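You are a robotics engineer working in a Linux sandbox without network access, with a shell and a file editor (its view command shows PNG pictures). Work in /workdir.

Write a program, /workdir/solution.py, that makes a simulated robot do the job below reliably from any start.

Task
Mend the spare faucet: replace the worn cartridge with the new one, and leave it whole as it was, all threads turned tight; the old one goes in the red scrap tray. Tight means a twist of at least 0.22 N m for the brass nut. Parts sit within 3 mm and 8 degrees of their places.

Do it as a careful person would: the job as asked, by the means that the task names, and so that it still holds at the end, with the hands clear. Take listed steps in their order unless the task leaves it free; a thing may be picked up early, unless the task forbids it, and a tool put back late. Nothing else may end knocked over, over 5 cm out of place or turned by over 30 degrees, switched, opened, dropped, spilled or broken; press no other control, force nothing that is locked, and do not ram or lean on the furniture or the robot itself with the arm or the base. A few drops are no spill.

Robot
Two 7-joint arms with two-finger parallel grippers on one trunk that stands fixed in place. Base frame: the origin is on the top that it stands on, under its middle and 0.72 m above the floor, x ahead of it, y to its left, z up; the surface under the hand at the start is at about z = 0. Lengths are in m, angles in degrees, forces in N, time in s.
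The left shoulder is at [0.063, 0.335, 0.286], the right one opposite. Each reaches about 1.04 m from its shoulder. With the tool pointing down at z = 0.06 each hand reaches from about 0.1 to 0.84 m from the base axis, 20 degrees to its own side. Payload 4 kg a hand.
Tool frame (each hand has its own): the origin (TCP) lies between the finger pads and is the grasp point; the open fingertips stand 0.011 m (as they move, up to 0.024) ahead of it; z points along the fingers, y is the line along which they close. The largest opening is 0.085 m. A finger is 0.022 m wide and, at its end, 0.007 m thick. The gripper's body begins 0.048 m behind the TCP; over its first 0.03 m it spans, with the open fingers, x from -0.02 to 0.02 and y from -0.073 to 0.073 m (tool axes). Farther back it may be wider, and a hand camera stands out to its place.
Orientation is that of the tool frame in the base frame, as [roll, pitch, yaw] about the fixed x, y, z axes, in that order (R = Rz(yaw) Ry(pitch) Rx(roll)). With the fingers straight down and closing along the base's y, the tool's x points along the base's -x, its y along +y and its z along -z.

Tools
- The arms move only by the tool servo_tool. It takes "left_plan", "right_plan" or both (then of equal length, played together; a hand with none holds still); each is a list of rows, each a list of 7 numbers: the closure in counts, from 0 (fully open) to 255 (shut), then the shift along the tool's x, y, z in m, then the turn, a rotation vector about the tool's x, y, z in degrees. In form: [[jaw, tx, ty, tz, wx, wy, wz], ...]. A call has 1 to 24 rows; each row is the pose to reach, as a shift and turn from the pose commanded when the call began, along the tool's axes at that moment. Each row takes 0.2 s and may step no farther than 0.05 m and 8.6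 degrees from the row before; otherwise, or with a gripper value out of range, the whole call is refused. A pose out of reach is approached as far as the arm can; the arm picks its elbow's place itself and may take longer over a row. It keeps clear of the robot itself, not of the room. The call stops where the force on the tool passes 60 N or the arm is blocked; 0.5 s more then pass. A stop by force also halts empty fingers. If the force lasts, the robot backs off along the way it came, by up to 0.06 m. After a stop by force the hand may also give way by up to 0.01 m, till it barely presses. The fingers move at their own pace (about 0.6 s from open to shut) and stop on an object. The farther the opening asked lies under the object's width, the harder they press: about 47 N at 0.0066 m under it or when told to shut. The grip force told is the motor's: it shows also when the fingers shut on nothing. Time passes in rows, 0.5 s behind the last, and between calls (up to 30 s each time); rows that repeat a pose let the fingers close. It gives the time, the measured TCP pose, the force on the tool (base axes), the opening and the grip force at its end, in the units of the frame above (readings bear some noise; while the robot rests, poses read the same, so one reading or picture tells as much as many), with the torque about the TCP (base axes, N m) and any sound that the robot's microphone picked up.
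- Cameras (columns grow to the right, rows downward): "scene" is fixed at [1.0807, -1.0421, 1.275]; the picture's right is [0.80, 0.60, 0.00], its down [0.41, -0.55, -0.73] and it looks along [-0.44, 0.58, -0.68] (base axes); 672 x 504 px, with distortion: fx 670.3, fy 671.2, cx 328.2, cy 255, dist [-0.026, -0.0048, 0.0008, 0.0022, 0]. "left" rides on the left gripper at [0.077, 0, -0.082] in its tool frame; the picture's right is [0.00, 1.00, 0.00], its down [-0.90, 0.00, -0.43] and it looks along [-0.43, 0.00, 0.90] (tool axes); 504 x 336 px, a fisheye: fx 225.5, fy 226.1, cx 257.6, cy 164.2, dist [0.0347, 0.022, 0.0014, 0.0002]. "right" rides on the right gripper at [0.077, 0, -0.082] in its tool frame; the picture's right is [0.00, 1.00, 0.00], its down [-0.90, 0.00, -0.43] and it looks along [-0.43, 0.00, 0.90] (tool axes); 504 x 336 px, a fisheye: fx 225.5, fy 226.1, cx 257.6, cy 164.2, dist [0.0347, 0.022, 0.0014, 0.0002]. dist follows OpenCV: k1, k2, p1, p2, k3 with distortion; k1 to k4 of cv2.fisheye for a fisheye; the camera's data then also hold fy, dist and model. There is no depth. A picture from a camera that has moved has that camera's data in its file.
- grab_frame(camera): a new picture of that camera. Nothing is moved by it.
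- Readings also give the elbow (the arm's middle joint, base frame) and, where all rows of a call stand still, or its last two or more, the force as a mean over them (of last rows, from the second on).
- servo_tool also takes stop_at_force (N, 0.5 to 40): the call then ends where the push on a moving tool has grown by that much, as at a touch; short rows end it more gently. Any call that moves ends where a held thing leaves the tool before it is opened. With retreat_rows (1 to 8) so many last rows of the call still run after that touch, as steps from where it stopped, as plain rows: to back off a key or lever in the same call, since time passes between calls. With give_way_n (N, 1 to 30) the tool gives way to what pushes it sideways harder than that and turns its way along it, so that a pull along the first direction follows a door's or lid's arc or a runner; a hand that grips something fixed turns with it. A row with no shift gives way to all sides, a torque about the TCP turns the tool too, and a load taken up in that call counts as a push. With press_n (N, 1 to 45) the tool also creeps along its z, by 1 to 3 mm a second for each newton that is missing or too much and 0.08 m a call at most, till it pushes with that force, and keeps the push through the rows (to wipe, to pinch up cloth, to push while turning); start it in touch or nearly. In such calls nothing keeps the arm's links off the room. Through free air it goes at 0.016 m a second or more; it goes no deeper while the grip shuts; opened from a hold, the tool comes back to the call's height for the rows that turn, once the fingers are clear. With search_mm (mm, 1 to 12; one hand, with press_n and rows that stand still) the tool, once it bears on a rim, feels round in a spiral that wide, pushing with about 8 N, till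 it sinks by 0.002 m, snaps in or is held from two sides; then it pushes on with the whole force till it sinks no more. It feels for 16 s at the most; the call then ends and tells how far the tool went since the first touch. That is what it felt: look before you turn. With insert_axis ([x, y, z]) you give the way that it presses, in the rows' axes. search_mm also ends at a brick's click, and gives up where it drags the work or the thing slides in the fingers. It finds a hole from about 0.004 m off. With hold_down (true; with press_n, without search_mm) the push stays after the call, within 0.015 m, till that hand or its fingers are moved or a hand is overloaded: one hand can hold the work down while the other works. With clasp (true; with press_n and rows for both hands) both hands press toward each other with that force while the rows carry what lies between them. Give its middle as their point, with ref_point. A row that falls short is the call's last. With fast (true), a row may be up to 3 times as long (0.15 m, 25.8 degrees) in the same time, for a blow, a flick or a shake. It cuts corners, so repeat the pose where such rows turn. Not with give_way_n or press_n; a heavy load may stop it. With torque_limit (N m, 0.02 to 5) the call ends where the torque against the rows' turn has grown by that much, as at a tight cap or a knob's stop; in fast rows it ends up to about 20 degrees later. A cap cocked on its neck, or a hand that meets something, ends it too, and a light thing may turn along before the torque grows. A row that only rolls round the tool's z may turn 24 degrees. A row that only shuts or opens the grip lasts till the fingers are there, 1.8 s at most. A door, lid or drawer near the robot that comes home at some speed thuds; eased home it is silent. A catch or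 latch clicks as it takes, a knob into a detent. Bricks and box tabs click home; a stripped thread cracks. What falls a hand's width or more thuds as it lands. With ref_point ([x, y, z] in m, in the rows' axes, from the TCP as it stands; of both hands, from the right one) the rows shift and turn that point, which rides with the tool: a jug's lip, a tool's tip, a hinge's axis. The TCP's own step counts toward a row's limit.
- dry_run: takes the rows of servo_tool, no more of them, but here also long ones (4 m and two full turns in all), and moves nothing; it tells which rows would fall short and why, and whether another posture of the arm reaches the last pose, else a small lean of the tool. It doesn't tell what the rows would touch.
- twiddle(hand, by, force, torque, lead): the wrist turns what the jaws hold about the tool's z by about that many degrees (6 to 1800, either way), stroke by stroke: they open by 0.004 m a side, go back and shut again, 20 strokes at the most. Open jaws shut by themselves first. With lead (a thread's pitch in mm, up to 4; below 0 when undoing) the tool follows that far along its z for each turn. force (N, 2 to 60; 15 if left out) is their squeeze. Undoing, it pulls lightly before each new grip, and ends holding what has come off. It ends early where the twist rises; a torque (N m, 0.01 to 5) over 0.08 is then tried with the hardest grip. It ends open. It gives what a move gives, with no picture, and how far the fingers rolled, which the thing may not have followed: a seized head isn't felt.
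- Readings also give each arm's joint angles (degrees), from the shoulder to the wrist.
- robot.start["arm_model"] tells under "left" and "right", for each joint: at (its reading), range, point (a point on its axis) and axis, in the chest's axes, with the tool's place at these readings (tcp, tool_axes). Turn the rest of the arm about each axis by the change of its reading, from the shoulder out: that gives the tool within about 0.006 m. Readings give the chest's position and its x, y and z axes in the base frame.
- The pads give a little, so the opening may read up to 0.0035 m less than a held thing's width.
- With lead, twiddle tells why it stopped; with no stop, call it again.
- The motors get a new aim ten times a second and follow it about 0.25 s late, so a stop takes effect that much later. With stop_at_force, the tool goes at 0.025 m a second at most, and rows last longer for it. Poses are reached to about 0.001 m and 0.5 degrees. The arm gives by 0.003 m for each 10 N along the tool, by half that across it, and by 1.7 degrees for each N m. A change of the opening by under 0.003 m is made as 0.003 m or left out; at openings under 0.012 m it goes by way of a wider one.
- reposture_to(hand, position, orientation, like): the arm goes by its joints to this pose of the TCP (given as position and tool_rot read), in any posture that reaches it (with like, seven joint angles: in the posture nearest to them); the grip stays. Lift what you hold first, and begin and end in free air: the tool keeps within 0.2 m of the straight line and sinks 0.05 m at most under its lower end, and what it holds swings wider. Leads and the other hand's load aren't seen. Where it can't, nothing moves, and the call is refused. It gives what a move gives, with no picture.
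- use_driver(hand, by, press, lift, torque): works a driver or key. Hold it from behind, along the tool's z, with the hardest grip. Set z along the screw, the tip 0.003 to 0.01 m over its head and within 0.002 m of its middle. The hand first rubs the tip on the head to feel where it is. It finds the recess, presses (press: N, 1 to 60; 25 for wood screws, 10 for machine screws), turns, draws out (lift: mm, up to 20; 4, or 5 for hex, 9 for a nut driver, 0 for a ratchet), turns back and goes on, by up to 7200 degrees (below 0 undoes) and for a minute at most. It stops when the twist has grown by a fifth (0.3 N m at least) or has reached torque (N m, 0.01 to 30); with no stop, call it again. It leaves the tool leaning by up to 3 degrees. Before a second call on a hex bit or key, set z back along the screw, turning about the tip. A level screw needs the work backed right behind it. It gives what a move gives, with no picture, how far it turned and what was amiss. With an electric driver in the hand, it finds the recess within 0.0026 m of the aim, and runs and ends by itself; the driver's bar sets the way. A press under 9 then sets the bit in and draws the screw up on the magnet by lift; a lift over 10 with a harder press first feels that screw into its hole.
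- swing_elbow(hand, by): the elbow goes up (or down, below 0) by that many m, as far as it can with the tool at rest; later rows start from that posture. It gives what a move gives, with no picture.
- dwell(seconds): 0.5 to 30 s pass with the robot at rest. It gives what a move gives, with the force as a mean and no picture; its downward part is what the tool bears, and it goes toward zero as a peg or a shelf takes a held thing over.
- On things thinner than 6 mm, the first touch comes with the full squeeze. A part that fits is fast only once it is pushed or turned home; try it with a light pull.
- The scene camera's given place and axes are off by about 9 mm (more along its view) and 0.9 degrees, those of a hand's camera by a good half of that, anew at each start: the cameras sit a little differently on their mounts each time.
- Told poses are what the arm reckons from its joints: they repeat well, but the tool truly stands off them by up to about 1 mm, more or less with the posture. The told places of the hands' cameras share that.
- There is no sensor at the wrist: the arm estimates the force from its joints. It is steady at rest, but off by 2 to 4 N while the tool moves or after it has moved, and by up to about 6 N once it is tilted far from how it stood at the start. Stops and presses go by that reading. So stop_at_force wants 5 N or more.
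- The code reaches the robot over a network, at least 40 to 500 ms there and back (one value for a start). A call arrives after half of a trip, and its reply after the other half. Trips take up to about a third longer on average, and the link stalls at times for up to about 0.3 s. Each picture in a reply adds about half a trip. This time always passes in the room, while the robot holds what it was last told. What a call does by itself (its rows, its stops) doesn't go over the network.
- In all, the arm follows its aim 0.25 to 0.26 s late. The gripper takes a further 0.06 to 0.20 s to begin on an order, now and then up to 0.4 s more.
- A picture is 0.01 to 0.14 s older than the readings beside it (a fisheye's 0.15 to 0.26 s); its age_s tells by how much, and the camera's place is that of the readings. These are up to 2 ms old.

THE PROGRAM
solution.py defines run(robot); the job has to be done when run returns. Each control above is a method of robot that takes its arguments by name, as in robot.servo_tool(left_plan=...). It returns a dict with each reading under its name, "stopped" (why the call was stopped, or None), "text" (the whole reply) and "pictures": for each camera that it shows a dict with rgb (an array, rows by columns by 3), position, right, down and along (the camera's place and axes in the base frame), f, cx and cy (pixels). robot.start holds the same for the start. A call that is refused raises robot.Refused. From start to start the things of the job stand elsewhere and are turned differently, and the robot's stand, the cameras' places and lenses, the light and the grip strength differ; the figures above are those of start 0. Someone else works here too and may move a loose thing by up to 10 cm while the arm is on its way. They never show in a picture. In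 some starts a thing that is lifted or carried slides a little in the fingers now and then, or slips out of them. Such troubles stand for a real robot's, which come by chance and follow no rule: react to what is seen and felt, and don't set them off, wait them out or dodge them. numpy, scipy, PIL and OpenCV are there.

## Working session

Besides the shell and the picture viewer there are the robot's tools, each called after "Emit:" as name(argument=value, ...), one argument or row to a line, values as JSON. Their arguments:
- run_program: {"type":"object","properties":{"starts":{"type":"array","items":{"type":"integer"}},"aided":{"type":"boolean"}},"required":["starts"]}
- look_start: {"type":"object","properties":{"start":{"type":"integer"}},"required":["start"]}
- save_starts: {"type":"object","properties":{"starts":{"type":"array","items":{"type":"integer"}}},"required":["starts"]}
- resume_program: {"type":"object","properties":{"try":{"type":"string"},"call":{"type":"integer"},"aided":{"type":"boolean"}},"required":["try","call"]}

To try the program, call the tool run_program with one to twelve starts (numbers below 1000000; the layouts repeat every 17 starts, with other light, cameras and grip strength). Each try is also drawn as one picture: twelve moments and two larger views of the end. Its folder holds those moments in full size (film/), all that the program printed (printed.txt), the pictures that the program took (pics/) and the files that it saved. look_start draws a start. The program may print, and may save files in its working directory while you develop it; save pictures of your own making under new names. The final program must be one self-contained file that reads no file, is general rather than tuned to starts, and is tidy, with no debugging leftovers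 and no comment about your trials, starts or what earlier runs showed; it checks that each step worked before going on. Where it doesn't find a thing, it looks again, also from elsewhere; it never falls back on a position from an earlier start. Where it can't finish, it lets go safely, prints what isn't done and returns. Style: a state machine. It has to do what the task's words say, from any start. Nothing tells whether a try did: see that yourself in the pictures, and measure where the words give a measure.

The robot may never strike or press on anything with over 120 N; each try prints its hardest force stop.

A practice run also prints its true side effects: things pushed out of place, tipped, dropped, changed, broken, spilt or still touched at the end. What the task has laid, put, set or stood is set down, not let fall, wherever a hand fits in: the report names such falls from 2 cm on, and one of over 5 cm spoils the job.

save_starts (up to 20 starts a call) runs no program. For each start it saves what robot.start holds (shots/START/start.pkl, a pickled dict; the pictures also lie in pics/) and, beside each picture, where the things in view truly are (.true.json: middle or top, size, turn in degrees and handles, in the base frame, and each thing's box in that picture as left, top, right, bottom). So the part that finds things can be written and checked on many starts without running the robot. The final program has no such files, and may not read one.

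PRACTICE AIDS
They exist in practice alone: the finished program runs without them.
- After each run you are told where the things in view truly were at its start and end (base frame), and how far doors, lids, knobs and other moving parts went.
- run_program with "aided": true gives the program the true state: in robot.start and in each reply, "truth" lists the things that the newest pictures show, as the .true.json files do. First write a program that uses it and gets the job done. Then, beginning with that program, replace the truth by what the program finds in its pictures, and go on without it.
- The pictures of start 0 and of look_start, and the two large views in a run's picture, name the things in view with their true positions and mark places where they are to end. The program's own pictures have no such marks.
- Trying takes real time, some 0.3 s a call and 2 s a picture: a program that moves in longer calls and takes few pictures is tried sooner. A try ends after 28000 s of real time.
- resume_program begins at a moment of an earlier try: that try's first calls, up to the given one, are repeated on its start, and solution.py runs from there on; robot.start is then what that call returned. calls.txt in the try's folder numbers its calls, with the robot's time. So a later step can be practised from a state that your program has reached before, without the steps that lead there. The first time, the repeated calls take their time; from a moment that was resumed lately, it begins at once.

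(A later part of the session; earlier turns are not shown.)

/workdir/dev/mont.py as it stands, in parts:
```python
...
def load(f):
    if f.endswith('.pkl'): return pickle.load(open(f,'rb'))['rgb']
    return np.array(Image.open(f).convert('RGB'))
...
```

Emit:
resume_program(
  try="011_start0",
  call=211,
  aided=true,
)

```text
start 0: the program ran to its end; ended at 368 s after 135 calls; force stops 0; side effects: fct new is still touched; picture: runs/018_start0/film.png
truly, at the start (base frame, m): spare faucet body middle [0.559, -0.135, 0.066], turned -25.0 degrees; new cartridge middle [0.165, -0.122, 0.045], turned 6.0 degrees; chrome dome middle [0.576, -0.098, 0.143], turned -25.0 degrees; chrome handle middle [0.561, -0.13, 0.173], turned -25.0 degrees; fct scrap top [0.343, -0.167, 0.004], turned 87.0 degrees; faucet leaflet middle [0.364, 0.235, 0.133], turned -20.0 degrees; red scrap tray middle [0.343, -0.167, 0.018], turned 87.0 degrees
truly, at the end (base frame, m): spare faucet body middle [0.554, -0.131, 0.066], turned -22.0 degrees; new cartridge middle [0.572, -0.091, 0.173], turned -22.0 degrees; brass nut middle [0.284, -0.31, 0.011], turned 180.0 degrees; chrome dome middle [0.36, -0.309, 0.011], turned -34.0 degrees; chrome handle middle [0.481, -0.338, 0.017], turned 60.0 degrees; worn cartridge middle [0.346, -0.178, 0.045], turned -26.0 degrees; fct scrap top [0.343, -0.167, 0.004], turned 87.0 degrees; red scrap tray middle [0.343, -0.167, 0.018], turned 87.0 degrees; faucet leaflet middle [0.364, 0.235, 0.133], turned -20.0 degrees
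0.1868 end [0.5771, -0.0996, 0.1855] [-179.9, 0.1, -19.0] [-3.5, -0.8, 18.4] ([0.577, -0.099, 0.178], -19.0, 0) ([0.577, -0.1, 0.157], -19.0, 0) ([0.56, -0.135, 0.066], -25.0, 0)
0 0 -6 touch 0.1863 end [0.5771, -0.0984, 0.1857] [-179.6, -0.1, -30.8] [-5.7, 0.7, 18.0] ([0.578, -0.099, 0.179], -31.0, 1) ([0.578, -0.099, 0.157], -31.0, 1) ([0.56, -0.135, 0.066], -25.0, 0)
0 0 10 touch 0.1871 end [0.5762, -0.0988, 0.187] [-179.7, -0.1, -14.7] [-4.1, -0.8, 19.7] ([0.577, -0.099, 0.178], -15.0, 1) ([0.577, -0.099, 0.159], -15.0, 1) ([0.56, -0.135, 0.066], -25.0, 0)
0 0 -10 touch 0.187 end [0.5762, -0.0988, 0.1869] [-179.7, 0.0, -35.3] [-3.4, 1.0, 18.3] ([0.577, -0.1, 0.179], -35.0, 1) ([0.577, -0.099, 0.159], -36.0, 1) ([0.56, -0.135, 0.066], -25.0, 0)
1.5 0 0 touch 0.1872 end [0.5781, -0.0989, 0.1793] [-179.8, 0.0, -24.8] [-2.4, -0.7, 15.2] ([0.579, -0.1, 0.179], -26.0, 1) ([0.578, -0.099, 0.151], -25.0, 0) ([0.56, -0.135, 0.066], -25.0, 0)
-1.5 0 0 touch 0.1866 end [0.577, -0.0987, 0.1757] [-179.6, -0.4, -24.8] [0.1, 0.2, 12.3] ([0.576, -0.098, 0.179], -25.0, 0) ([0.578, -0.099, 0.147], -25.0, 1) ([0.56, -0.135, 0.066], -25.0, 0)
0 1.5 0 touch 0.1863 end [0.5761, -0.0975, 0.1778] [179.8, -0.2, -24.0] [-3.2, -5.3, 14.3] ([0.576, -0.096, 0.178], -24.0, 1) ([0.577, -0.098, 0.149], -24.0, 1) ([0.559, -0.134, 0.066], -24.0, 0)
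0 -1.5 0 touch 0.1864 end [0.5744, -0.0979, 0.1746] [-179.5, -0.1, -24.4] [-2.2, 2.1, 10.5] ([0.574, -0.099, 0.178], -25.0, 1) ([0.575, -0.098, 0.146], -25.0, 1) ([0.558, -0.134, 0.066], -24.0, 0)
0 3 0 touch 0.189 end [0.5755, -0.0964, 0.1795] [179.6, 0.1, -24.0] [-5.9, -5.4, 14.4] ([0.577, -0.093, 0.178], -24.0, 1) ([0.576, -0.097, 0.151], -24.0, 1) ([0.558, -0.133, 0.066], -24.0, 0)
0 -3 0 touch 0.1906 end [0.5732, -0.0978, 0.18] [-179.0, -0.2, -22.8] [0.5, 4.6, 13.9] ([0.572, -0.099, 0.178], -23.0, 1) ([0.574, -0.098, 0.152], -23.0, 1) ([0.557, -0.133, 0.066], -23.0, 0)
3 0 0 touch 0.1994 end [0.5741, -0.0974, 0.1987] [-180.0, -0.4, -22.8] [-5.5, 0.8, 19.1] ([0.575, -0.097, 0.178], -23.0, 0) ([0.575, -0.098, 0.17], -23.0, 2) ([0.556, -0.133, 0.066], -23.0, 0)
-3 0 0 touch 0.186 end [0.5706, -0.0955, 0.1765] [-179.9, -0.4, -23.0] [1.1, -2.4, 12.8] ([0.57, -0.095, 0.179], -24.0, 2) ([0.571, -0.096, 0.148], -23.0, 3) ([0.556, -0.133, 0.066], -23.0, 0)
0 5 0 touch 0.1903 end [0.5709, -0.093, 0.1804] [179.4, -0.2, -22.1] [-5.5, -5.1, 14.2] ([0.572, -0.09, 0.178], -22.0, 2) ([0.571, -0.094, 0.152], -22.0, 1) ([0.554, -0.132, 0.066], -22.0, 0)
```

```bash
cd /workdir; d=$(ls -d runs/* | tail -1); cut -c1-250 $d/printed.txt | head -9
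```

```text
0 0 3 touch 0.1869 end [0.5791, -0.1007, 0.1772] [-179.7, -0.1, -22.9] [-1.2, 0.7, 13.2] ([0.578, -0.1, 0.178], -23.0, 0) ([0.58, -0.101, 0.149], -23.0, 0) ([0.561, -0.136, 0.066], -26.0, 0)
0 0 -3 touch 0.1866 end [0.5788, -0.0998, 0.1761] [-179.7, -0.2, -27.7] [0.6, -0.3, 11.8] ([0.578, -0.1, 0.178], -28.0, 1) ([0.579, -0.1, 0.148], -28.0, 0) ([0.561, -0.136, 0.066], -25.0, 0)
0 0 6 touch 0.1868 end [0.5771, -0.0996, 0.1855] [-179.9, 0.1, -19.0] [-3.5, -0.8, 18.4] ([0.577, -0.099, 0.178], -19.0, 0) ([0.577, -0.1, 0.157], -19.0, 0) ([0.56, -0.135, 0.066], -25.0, 0)
0 0 -6 touch 0.1863 end [0.5771, -0.0984, 0.1857] [-179.6, -0.1, -30.8] [-5.7, 0.7, 18.0] ([0.578, -0.099, 0.179], -31.0, 1) ([0.578, -0.099, 0.157], -31.0, 1) ([0.56, -0.135, 0.066], -25.0, 0)
0 0 10 touch 0.1871 end [0.5762, -0.0988, 0.187] [-179.7, -0.1, -14.7] [-4.1, -0.8, 19.7] ([0.577, -0.099, 0.178], -15.0, 1) ([0.577, -0.099, 0.159], -15.0, 1) ([0.56, -0.135, 0.066], -25.0, 0)
0 0 -10 touch 0.187 end [0.5762, -0.0988, 0.1869] [-179.7, 0.0, -35.3] [-3.4, 1.0, 18.3] ([0.577, -0.1, 0.179], -35.0, 1) ([0.577, -0.099, 0.159], -36.0, 1) ([0.56, -0.135, 0.066], -25.0, 0)
1.5 0 0 touch 0.1872 end [0.5781, -0.0989, 0.1793] [-179.8, 0.0, -24.8] [-2.4, -0.7, 15.2] ([0.579, -0.1, 0.179], -26.0, 1) ([0.578, -0.099, 0.151], -25.0, 0) ([0.56, -0.135, 0.066], -25.0, 0)
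-1.5 0 0 touch 0.1866 end [0.577, -0.0987, 0.1757] [-179.6, -0.4, -24.8] [0.1, 0.2, 12.3] ([0.576, -0.098, 0.179], -25.0, 0) ([0.578, -0.099, 0.147], -25.0, 1) ([0.56, -0.135, 0.066], -25.0, 0)
0 1.5 0 touch 0.1863 end [0.5761, -0.0975, 0.1778] [179.8, -0.2, -24.0] [-3.2, -5.3, 14.3] ([0.576, -0.096, 0.178], -24.0, 1) ([0.577, -0.098, 0.149], -24.0, 1) ([0.559, -0.134, 0.066], -24.0, 0)
```

Emit:
save_starts(
  starts=[17,34,18,21,31],
)

```text
shots/17: start.pkl, pics/000_scene.true.json, pics/000_right.true.json, pics/000_left.true.json
shots/34: start.pkl, pics/000_scene.true.json, pics/000_right.true.json, pics/000_left.true.json
shots/18: start.pkl, pics/000_scene.true.json, pics/000_right.true.json, pics/000_left.true.json
shots/21: start.pkl, pics/000_scene.true.json, pics/000_right.true.json, pics/000_left.true.json
shots/31: start.pkl, pics/000_scene.true.json, pics/000_right.true.json, pics/000_left.true.json
```

```bash
cd /workdir; ls; ls runs shots; cat dev/base.py; cat dev/kin.py; cat dev/mont.py
```

```text
dev
pics
runs
shots
solution.py
start0
runs:
002_start0
003_start0
004_start0
005_start0
006_start0
007_start0
008_start0
009_start0
010_start0
011_start0
012_start0
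013_start0
014_start0
015_start0
016_start0
017_start0
018_start0

shots:
0
1
10
11
12
13
14
15
16
17
18
2
21
3
31
34
4
5
6
7
8
9
import numpy as np, cv2, pickle, json
from scipy.spatial.transform import Rotation as Rot

def rpy2R(r): return Rot.from_euler('xyz', r, degrees=True).as_matrix()
def R2rpy(R): return Rot.from_matrix(R).as_euler('xyz', degrees=True)
def Rz(a): return Rot.from_euler('z', a, degrees=True).as_matrix()
def down(yaw): return Rz(yaw) @ np.diag([-1., 1., -1.])
CAM_P = np.array([0.077, 0, -0.082])
CAM_R = np.array([[0,1,0],[-0.9035,0,-0.4286],[-0.4286,0,0.9035]]).T

class Bot:
    def __init__(s, robot):
        s.r = robot; s.last = dict(robot.start); s.jaw = {'left':0,'right':0}; s.n=0
        s.truth={}
        s.upd(robot.start)
    def upd(s, rep):
        s.last.update(rep)
        for t in rep.get('truth',[]) if isinstance(rep.get('truth',[]),list) else rep['truth'].get('things',[]):
            s.truth[t['name']]=t
        return rep
    def pose(s, h): return np.array(s.last[h+'_position']), rpy2R(s.last[h+'_tool_rot'])
    def rows(s, h, p, R, jaw, step=0.045, ang=8.):
        p0,R0 = s.pose(h)
        d = R0.T@(np.array(p)-p0); w = Rot.from_matrix(R0.T@R).as_rotvec(degrees=True)
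        n = max(1,int(np.ceil(max(np.linalg.norm(d)/step, np.linalg.norm(w)/ang))))
        return [[jaw,*(d*k/n),*(w*k/n)] for k in range(1,n+1)]
    def move(s, h, p, R, jaw=None, step=0.045, ang=8., **kw):
        if jaw is not None: s.jaw[h]=jaw
        for _ in range(6):
            rows = s.rows(h,p,R,s.jaw[h],step,ang)
            rep = s.upd(s.r.servo_tool(**{h+'_plan':[[float(x) for x in r] for r in rows[:24]]}, **kw))
            if rep['stopped']: print('STOP', rep['stopped'])
            if len(rows)<=24 or rep['stopped']: break
        return rep
    def plan(s,h,rows,**kw):
        s.jaw[h]=rows[-1][0]
        return s.upd(s.r.servo_tool(**{h+'_plan':[[float(x) for x in r] for r in rows]}, **kw))
    def grab(s, cam, name=None):
        rep = s.upd(s.r.grab_frame(camera=cam))
        pic = rep['pictures'][cam]
        if name:
            pickle.dump(pic,open(name+'.pkl','wb'))
        return pic
    def show(s,h,tag=''):
        L=s.last
        print(tag, 't',L['time_s'],'p',L[h+'_position'],'r',L[h+'_tool_rot'],'F',L[h+'_wrist_force'],'M',L[h+'_moment'],'w',L[h+'_grip_width'],'gf',L[h+'_finger_force'],'stop',(L['stopped'] or '')[:60])

def cam_pose(eye, target, up=(0,0,1)):
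    z = np.array(target,float)-eye; z/=np.linalg.norm(z)
    x = np.cross(z, up); x/=np.linalg.norm(x)
    y = np.cross(z,x)
    Rc = np.c_[x,y,z]
    R = Rc@CAM_R.T
    U,_,V=np.linalg.svd(R); R=U@V
    return np.array(eye)-R@CAM_P, R
UPPER, FORE, HANDL = 0.4208, 0.3143, 0.3095
SH = {'left': np.array([0.06,0.33,0.2858]), 'right': np.array([0.06,-0.33,0.2858])}
SG = {'left': np.array([-1,1,1,1,1,1,1.]), 'right': np.array([1,1,-1,1,-1,1,-1.])}
LIM = np.array([175,126,175,145,175,117,175.])
def Ry(a): return Rot.from_euler('y', a, degrees=True).as_matrix()
def zyz(R, s):
    b = np.degrees(np.arccos(np.clip(R[2,2],-1,1)))*s
    return np.degrees(np.arctan2(s*R[1,2],s*R[0,2])), b, np.degrees(np.arctan2(s*R[2,1],-s*R[2,0]))
def ik(h,p,R,sw,s2,s6):
    W = np.array(p)-HANDL*R[:,2]; d=W-SH[h]; L=np.linalg.norm(d)
    if L>UPPER+FORE-0.002: return None
    u=d/L; a=(UPPER**2-FORE**2+L*L)/(2*L); r=np.sqrt(max(UPPER**2-a*a,0))
    n=np.array([0,0,1.])-u[2]*u; n/=np.linalg.norm(n); m=np.cross(n,u)
    E=SH[h]+a*u+r*(np.cos(np.radians(sw))*n+np.sin(np.radians(sw))*m)
    z=(E-SH[h])/UPPER; f=(W-E)/FORE; y=np.cross(z,f); a4=np.degrees(np.arctan2(np.linalg.norm(y),z@f)); y/=np.linalg.norm(y)
    R3=np.c_[np.cross(y,z),y,z]
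    q=np.array([*zyz(R3,s2),a4,*zyz((R3@Ry(a4)).T@R@np.diag([-1,-1,1.]),s6)])*SG[h]
    return q,E,W
def tilted(az,th,flip=False):
    a,t=np.radians(az),np.radians(th)
    z=np.array([-np.sin(t)*np.cos(a),-np.sin(t)*np.sin(a),-np.cos(t)]); x=np.array([np.cos(t)*np.cos(a),np.cos(t)*np.sin(a),-np.sin(t)])
    if flip: x=-x
    return np.c_[x,np.cross(z,x),z]
def repo(b,h,p,R,sw=0,sweep=(0,)):
    q0=np.array(b.last[h+'_joint angles']); best=None
    for dsw in sweep:
      for s2 in (1,-1):
        for s6 in (1,-1):
            r=ik(h,p,R,sw+dsw,s2,s6)
            if r is None: continue
            q=r[0]; m=(LIM-np.abs(q)).min()
            c=np.abs(q-q0).sum()+30*max(0,25-m)
            if best is None or c<best[0]: best=(c,q)
    print('like',best[1].round(0))
    return b.upd(b.r.reposture_to(hand=h,position=[float(x) for x in p],orientation=[float(x) for x in R2rpy(R)],like=[float(x) for x in best[1]]))
import sys, pickle, numpy as np, cv2
from PIL import Image
def load(f):
    if f.endswith('.pkl'): return pickle.load(open(f,'rb'))['rgb']
    return np.array(Image.open(f).convert('RGB'))
out=sys.argv[1]; cols=int(sys.argv[2]); sc=float(sys.argv[3]); fs=sys.argv[4:]
crop=None
if ',' in fs[0]: crop=[int(x) for x in fs[0].split(',')]; fs=fs[1:]
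ims=[]
for f in fs:
    im=load(f)
    if crop: im=im[crop[1]:crop[3],crop[0]:crop[2]]
    im=cv2.resize(im,None,fx=sc,fy=sc,interpolation=cv2.INTER_CUBIC)
    cv2.putText(im,'/'.join(f.split('/')[-3:])[-38:],(3,12),0,0.42,(255,255,0),1)
    ims.append(im)
H=max(i.shape[0] for i in ims); W=max(i.shape[1] for i in ims)
ims=[cv2.copyMakeBorder(i,0,H-i.shape[0],0,W-i.shape[1],0) for i in ims]
while len(ims)%cols: ims.append(np.zeros_like(ims[0]))
Image.fromarray(np.vstack([np.hstack(ims[i:i+cols]) for i in range(0,len(ims),cols)])).save(out)
```

```bash
cd /workdir; ls shots/0 shots/0/pics; python3 - <<'E'
import json,glob
for s in [0,17,34,1,18,4,21,14,31]:
    fs=sorted(glob.glob(f'shots/{s}/**/*.true.json',recursive=True))
    d={}
    for f in fs:
        j=json.load(open(f))
        things=j if isinstance(j,list) else j.get('things',j)
        for t in things:
            d[t['name']]=t
    print(s)
    for k,t in d.items():
        print('   ',k,{a:b for a,b in t.items() if a not in('name','box')})
E
```

```text
shots/0:
pics
start.pkl

shots/0/pics:
000_left.json
000_left.png
000_left.true.json
000_right.json
000_right.png
000_right.true.json
000_scene.json
000_scene.png
000_scene.true.json
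0
    spare faucet body {'centre': [0.559, -0.135, 0.066], 'size': [0.16, 0.2, 0.132], 'yaw': -25.0, 'tilt': 0, 'foot_top_z': [0.0, 0.132]}
    new cartridge {'centre': [0.165, -0.122, 0.045], 'size': [0.037, 0.035, 0.082], 'yaw': 6.0, 'tilt': 0, 'foot_top_z': [0.004, 0.086]}
    chrome dome {'centre': [0.576, -0.098, 0.143], 'size': [0.05, 0.05, 0.022], 'yaw': -25.0, 'tilt': 0, 'foot_top_z': [0.132, 0.155]}
    chrome handle {'centre': [0.561, -0.13, 0.173], 'size': [0.042, 0.113, 0.035], 'yaw': -25.0, 'tilt': 0, 'foot_top_z': [0.156, 0.19]}
    fct scrap {'top': [0.343, -0.167, 0.004], 'size': [0.144, 0.114], 'yaw': 87.0}
    faucet leaflet {'centre': [0.364, 0.235, 0.133], 'size': [0.42, 0.193, 0.265], 'yaw': -20.0, 'tilt': 0, 'foot_top_z': [0.0, 0.265]}
    red scrap tray {'centre': [0.343, -0.167, 0.018], 'size': [0.15, 0.12, 0.035], 'yaw': 87.0, 'tilt': 0, 'foot_top_z': [0.0, 0.035]}
17
    spare faucet body {'centre': [0.559, -0.135, 0.066], 'size': [0.16, 0.2, 0.132], 'yaw': -25.0, 'tilt': 0, 'foot_top_z': [0.0, 0.132]}
    new cartridge {'centre': [0.165, -0.122, 0.045], 'size': [0.037, 0.035, 0.082], 'yaw': 6.0, 'tilt': 0, 'foot_top_z': [0.004, 0.086]}
    chrome dome {'centre': [0.576, -0.098, 0.143], 'size': [0.05, 0.05, 0.022], 'yaw': -25.0, 'tilt': 0, 'foot_top_z': [0.132, 0.155]}
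    chrome handle {'centre': [0.561, -0.13, 0.173], 'size': [0.042, 0.113, 0.035], 'yaw': -25.0, 'tilt': 0, 'foot_top_z': [0.156, 0.19]}
    fct scrap {'top': [0.343, -0.167, 0.004], 'size': [0.144, 0.114], 'yaw': 87.0}
    faucet leaflet {'centre': [0.364, 0.235, 0.133], 'size': [0.42, 0.193, 0.265], 'yaw': -20.0, 'tilt': 0, 'foot_top_z': [0.0, 0.265]}
    red scrap tray {'centre': [0.343, -0.167, 0.018], 'size': [0.15, 0.12, 0.035], 'yaw': 87.0, 'tilt': 0, 'foot_top_z': [0.0, 0.035]}
34
    spare faucet body {'centre': [0.559, -0.135, 0.066], 'size': [0.16, 0.2, 0.132], 'yaw': -25.0, 'tilt': 0, 'foot_top_z': [0.0, 0.132]}
    new cartridge {'centre': [0.165, -0.122, 0.045], 'size': [0.037, 0.035, 0.082], 'yaw': 6.0, 'tilt': 0, 'foot_top_z': [0.004, 0.086]}
    chrome dome {'centre': [0.576, -0.098, 0.143], 'size': [0.05, 0.05, 0.022], 'yaw': -25.0, 'tilt': 0, 'foot_top_z': [0.132, 0.155]}
    chrome handle {'centre': [0.561, -0.13, 0.173], 'size': [0.042, 0.113, 0.035], 'yaw': -25.0, 'tilt': 0, 'foot_top_z': [0.156, 0.19]}
    fct scrap {'top': [0.343, -0.167, 0.004], 'size': [0.144, 0.114], 'yaw': 87.0}
    faucet leaflet {'centre': [0.364, 0.235, 0.133], 'size': [0.42, 0.193, 0.265], 'yaw': -20.0, 'tilt': 0, 'foot_top_z': [0.0, 0.265]}
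    red scrap tray {'centre': [0.343, -0.167, 0.018], 'size': [0.15, 0.12, 0.035], 'yaw': 87.0, 'tilt': 0, 'foot_top_z': [0.0, 0.035]}
1
    spare faucet body {'centre': [0.253, -0.237, 0.066], 'size': [0.16, 0.2, 0.132], 'yaw': -57.0, 'tilt': 0, 'foot_top_z': [0.0, 0.132]}
    new cartridge {'centre': [0.18, 0.22, 0.045], 'size': [0.037, 0.035, 0.082], 'yaw': -94.0, 'tilt': 0, 'foot_top_z': [0.004, 0.086]}
    chrome dome {'centre': [0.286, -0.215, 0.143], 'size': [0.05, 0.05, 0.022], 'yaw': -57.0, 'tilt': 0, 'foot_top_z': [0.132, 0.155]}
    chrome handle {'centre': [0.257, -0.234, 0.173], 'size': [0.042, 0.113, 0.035], 'yaw': -57.0, 'tilt': 0, 'foot_top_z': [0.156, 0.19]}
    fct scrap {'top': [0.158, 0.052, 0.004], 'size': [0.144, 0.114], 'yaw': -23.0}
    faucet leaflet {'centre': [0.549, -0.047, 0.133], 'size': [0.42, 0.193, 0.265], 'yaw': -78.0, 'tilt': 0, 'foot_top_z': [0.0, 0.265]}
18
    spare faucet body {'centre': [0.253, -0.237, 0.066], 'size': [0.16, 0.2, 0.132], 'yaw': -57.0, 'tilt': 0, 'foot_top_z': [0.0, 0.132]}
    new cartridge {'centre': [0.18, 0.22, 0.045], 'size': [0.037, 0.035, 0.082], 'yaw': -94.0, 'tilt': 0, 'foot_top_z': [0.004, 0.086]}
    chrome dome {'centre': [0.286, -0.215, 0.143], 'size': [0.05, 0.05, 0.022], 'yaw': -57.0, 'tilt': 0, 'foot_top_z': [0.132, 0.155]}
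    chrome handle {'centre': [0.257, -0.234, 0.173], 'size': [0.042, 0.113, 0.035], 'yaw': -57.0, 'tilt': 0, 'foot_top_z': [0.156, 0.19]}
    fct scrap {'top': [0.158, 0.052, 0.004], 'size': [0.144, 0.114], 'yaw': -23.0}
    faucet leaflet {'centre': [0.549, -0.047, 0.133], 'size': [0.42, 0.193, 0.265], 'yaw': -78.0, 'tilt': 0, 'foot_top_z': [0.0, 0.265]}
4
    spare faucet body {'centre': [0.249, 0.138, 0.066], 'size': [0.16, 0.2, 0.132], 'yaw': -107.0, 'tilt': 0, 'foot_top_z': [0.0, 0.132]}
    new cartridge {'centre': [0.735, 0.121, 0.045], 'size': [0.037, 0.035, 0.082], 'yaw': -159.0, 'tilt': 0, 'foot_top_z': [0.004, 0.086]}
    chrome dome {'centre': [0.288, 0.126, 0.143], 'size': [0.05, 0.05, 0.022], 'yaw': -107.0, 'tilt': 0, 'foot_top_z': [0.132, 0.155]}
    chrome handle {'centre': [0.254, 0.137, 0.173], 'size': [0.042, 0.113, 0.035], 'yaw': -107.0, 'tilt': 0, 'foot_top_z': [0.156, 0.19]}
    fct scrap {'top': [0.471, 0.165, 0.004], 'size': [0.144, 0.114], 'yaw': -90.0}
    faucet leaflet {'centre': [0.441, -0.201, 0.133], 'size': [0.42, 0.193, 0.265], 'yaw': 170.0, 'tilt': 0, 'foot_top_z': [0.0, 0.265]}
    red scrap tray {'centre': [0.471, 0.165, 0.018], 'size': [0.15, 0.12, 0.035], 'yaw': -90.0, 'tilt': 0, 'foot_top_z': [0.0, 0.035]}
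21
    spare faucet body {'centre': [0.249, 0.138, 0.066], 'size': [0.16, 0.2, 0.132], 'yaw': -107.0, 'tilt': 0, 'foot_top_z': [0.0, 0.132]}
    new cartridge {'centre': [0.735, 0.121, 0.045], 'size': [0.037, 0.035, 0.082], 'yaw': -159.0, 'tilt': 0, 'foot_top_z': [0.004, 0.086]}
    chrome dome {'centre': [0.288, 0.126, 0.143], 'size': [0.05, 0.05, 0.022], 'yaw': -107.0, 'tilt': 0, 'foot_top_z': [0.132, 0.155]}
    chrome handle {'centre': [0.254, 0.137, 0.173], 'size': [0.042, 0.113, 0.035], 'yaw': -107.0, 'tilt': 0, 'foot_top_z': [0.156, 0.19]}
    fct scrap {'top': [0.471, 0.165, 0.004], 'size': [0.144, 0.114], 'yaw': -90.0}
    faucet leaflet {'centre': [0.441, -0.201, 0.133], 'size': [0.42, 0.193, 0.265], 'yaw': 170.0, 'tilt': 0, 'foot_top_z': [0.0, 0.265]}
    red scrap tray {'centre': [0.471, 0.165, 0.018], 'size': [0.15, 0.12, 0.035], 'yaw': -90.0, 'tilt': 0, 'foot_top_z': [0.0, 0.035]}
14
    spare faucet body {'centre': [0.396, -0.493, 0.066], 'size': [0.16, 0.2, 0.132], 'yaw': -69.0, 'tilt': 0, 'foot_top_z': [0.0, 0.132]}
    new cartridge {'centre': [0.064, -0.106, 0.045], 'size': [0.037, 0.035, 0.082], 'yaw': -44.0, 'tilt': 0, 'foot_top_z': [0.004, 0.086]}
    chrome dome {'centre': [0.433, -0.479, 0.143], 'size': [0.05, 0.05, 0.022], 'yaw': -69.0, 'tilt': 0, 'foot_top_z': [0.132, 0.155]}
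    chrome handle {'centre': [0.4, -0.492, 0.173], 'size': [0.042, 0.113, 0.035], 'yaw': -69.0, 'tilt': 0, 'foot_top_z': [0.156, 0.19]}
    fct scrap {'top': [0.23, -0.183, 0.004], 'size': [0.144, 0.114], 'yaw': -62.0}
    faucet leaflet {'centre': [0.402, 0.047, 0.133], 'size': [0.42, 0.193, 0.265], 'yaw': -52.0, 'tilt': 0, 'foot_top_z': [0.0, 0.265]}
31
    spare faucet body {'centre': [0.396, -0.493, 0.066], 'size': [0.16, 0.2, 0.132], 'yaw': -69.0, 'tilt': 0, 'foot_top_z': [0.0, 0.132]}
    new cartridge {'centre': [0.064, -0.106, 0.045], 'size': [0.037, 0.035, 0.082], 'yaw': -44.0, 'tilt': 0, 'foot_top_z': [0.004, 0.086]}
    chrome dome {'centre': [0.433, -0.479, 0.143], 'size': [0.05, 0.05, 0.022], 'yaw': -69.0, 'tilt': 0, 'foot_top_z': [0.132, 0.155]}
    chrome handle {'centre': [0.4, -0.492, 0.173], 'size': [0.042, 0.113, 0.035], 'yaw': -69.0, 'tilt': 0, 'foot_top_z': [0.156, 0.19]}
    fct scrap {'top': [0.23, -0.183, 0.004], 'size': [0.144, 0.114], 'yaw': -62.0}
    faucet leaflet {'centre': [0.402, 0.047, 0.133], 'size': [0.42, 0.193, 0.265], 'yaw': -52.0, 'tilt': 0, 'foot_top_z': [0.0, 0.265]}
```

```bash
cd /workdir; python3 dev/mont.py /tmp/m1.png 3 0.95 shots/{0,1,2,3,4,5}/pics/000_scene.png; python3 dev/mont.py /tmp/m2.png 3 0.95 shots/{6,7,8,9,10,11}/pics/000_scene.png;  python3 dev/mont.py /tmp/m3.png 3 0.95 shots/{12,13,14,15,16,17}/pics/000_scene.png; ls runs/0*/*.pkl | tr '\n' ' '
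```

```text
runs/002_start0/cart1.pkl runs/002_start0/cart2.pkl runs/002_start0/cart3.pkl runs/002_start0/f1.pkl runs/002_start0/f2.pkl runs/002_start0/f3.pkl runs/002_start0/leaf-0.1.pkl runs/002_start0/leaf0.0.pkl runs/002_start0/leaf0.1.pkl runs/003_start0/a1.pkl runs/003_start0/a2.pkl runs/003_start0/a3.pkl runs/003_start0/a4.pkl runs/003_start0/s4.pkl runs/004_start0/a1.pkl runs/004_start0/a4.pkl runs/004_start0/h1.pkl runs/004_start0/h4.pkl runs/004_start0/s3.pkl runs/004_start0/s4.pkl runs/005_start0/b0.pkl runs/005_start0/b1.pkl runs/005_start0/b2.pkl runs/005_start0/b3.pkl runs/005_start0/c0.pkl runs/005_start0/c1.pkl runs/005_start0/c2.pkl runs/006_start0/d0.pkl runs/006_start0/d1.pkl runs/006_start0/d2.pkl runs/006_start0/h4.pkl runs/006_start0/s4.pkl runs/007_start0/b0.pkl runs/007_start0/b1.pkl runs/007_start0/b2.pkl runs/007_start0/b3.pkl runs/007_start0/b4.pkl runs/008_start0/d2.pkl runs/009_start0/d2.pkl runs/009_start0/e0.pkl runs/009_start0/e1.pkl runs/009_start0/e2.pkl runs/010_start0/b0.pkl runs/010_start0/b1.pkl runs/010_start0/b2.pkl runs/010_start0/b3.pkl runs/010_start0/b4.pkl runs/010_start0/b5.pkl runs/010_start0/c0.pkl runs/010_start0/c1.pkl runs/010_start0/c2.pkl runs/011_start0/a0.pkl runs/011_start0/a1.pkl runs/011_start0/a2.pkl runs/011_start0/a3.pkl runs/011_start0/a4.pkl runs/012_start0/n0.pkl runs/012_start0/n1.pkl runs/012_start0/n2.pkl runs/014_start0/n2.pkl runs/014_start0/n3.pkl 
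```

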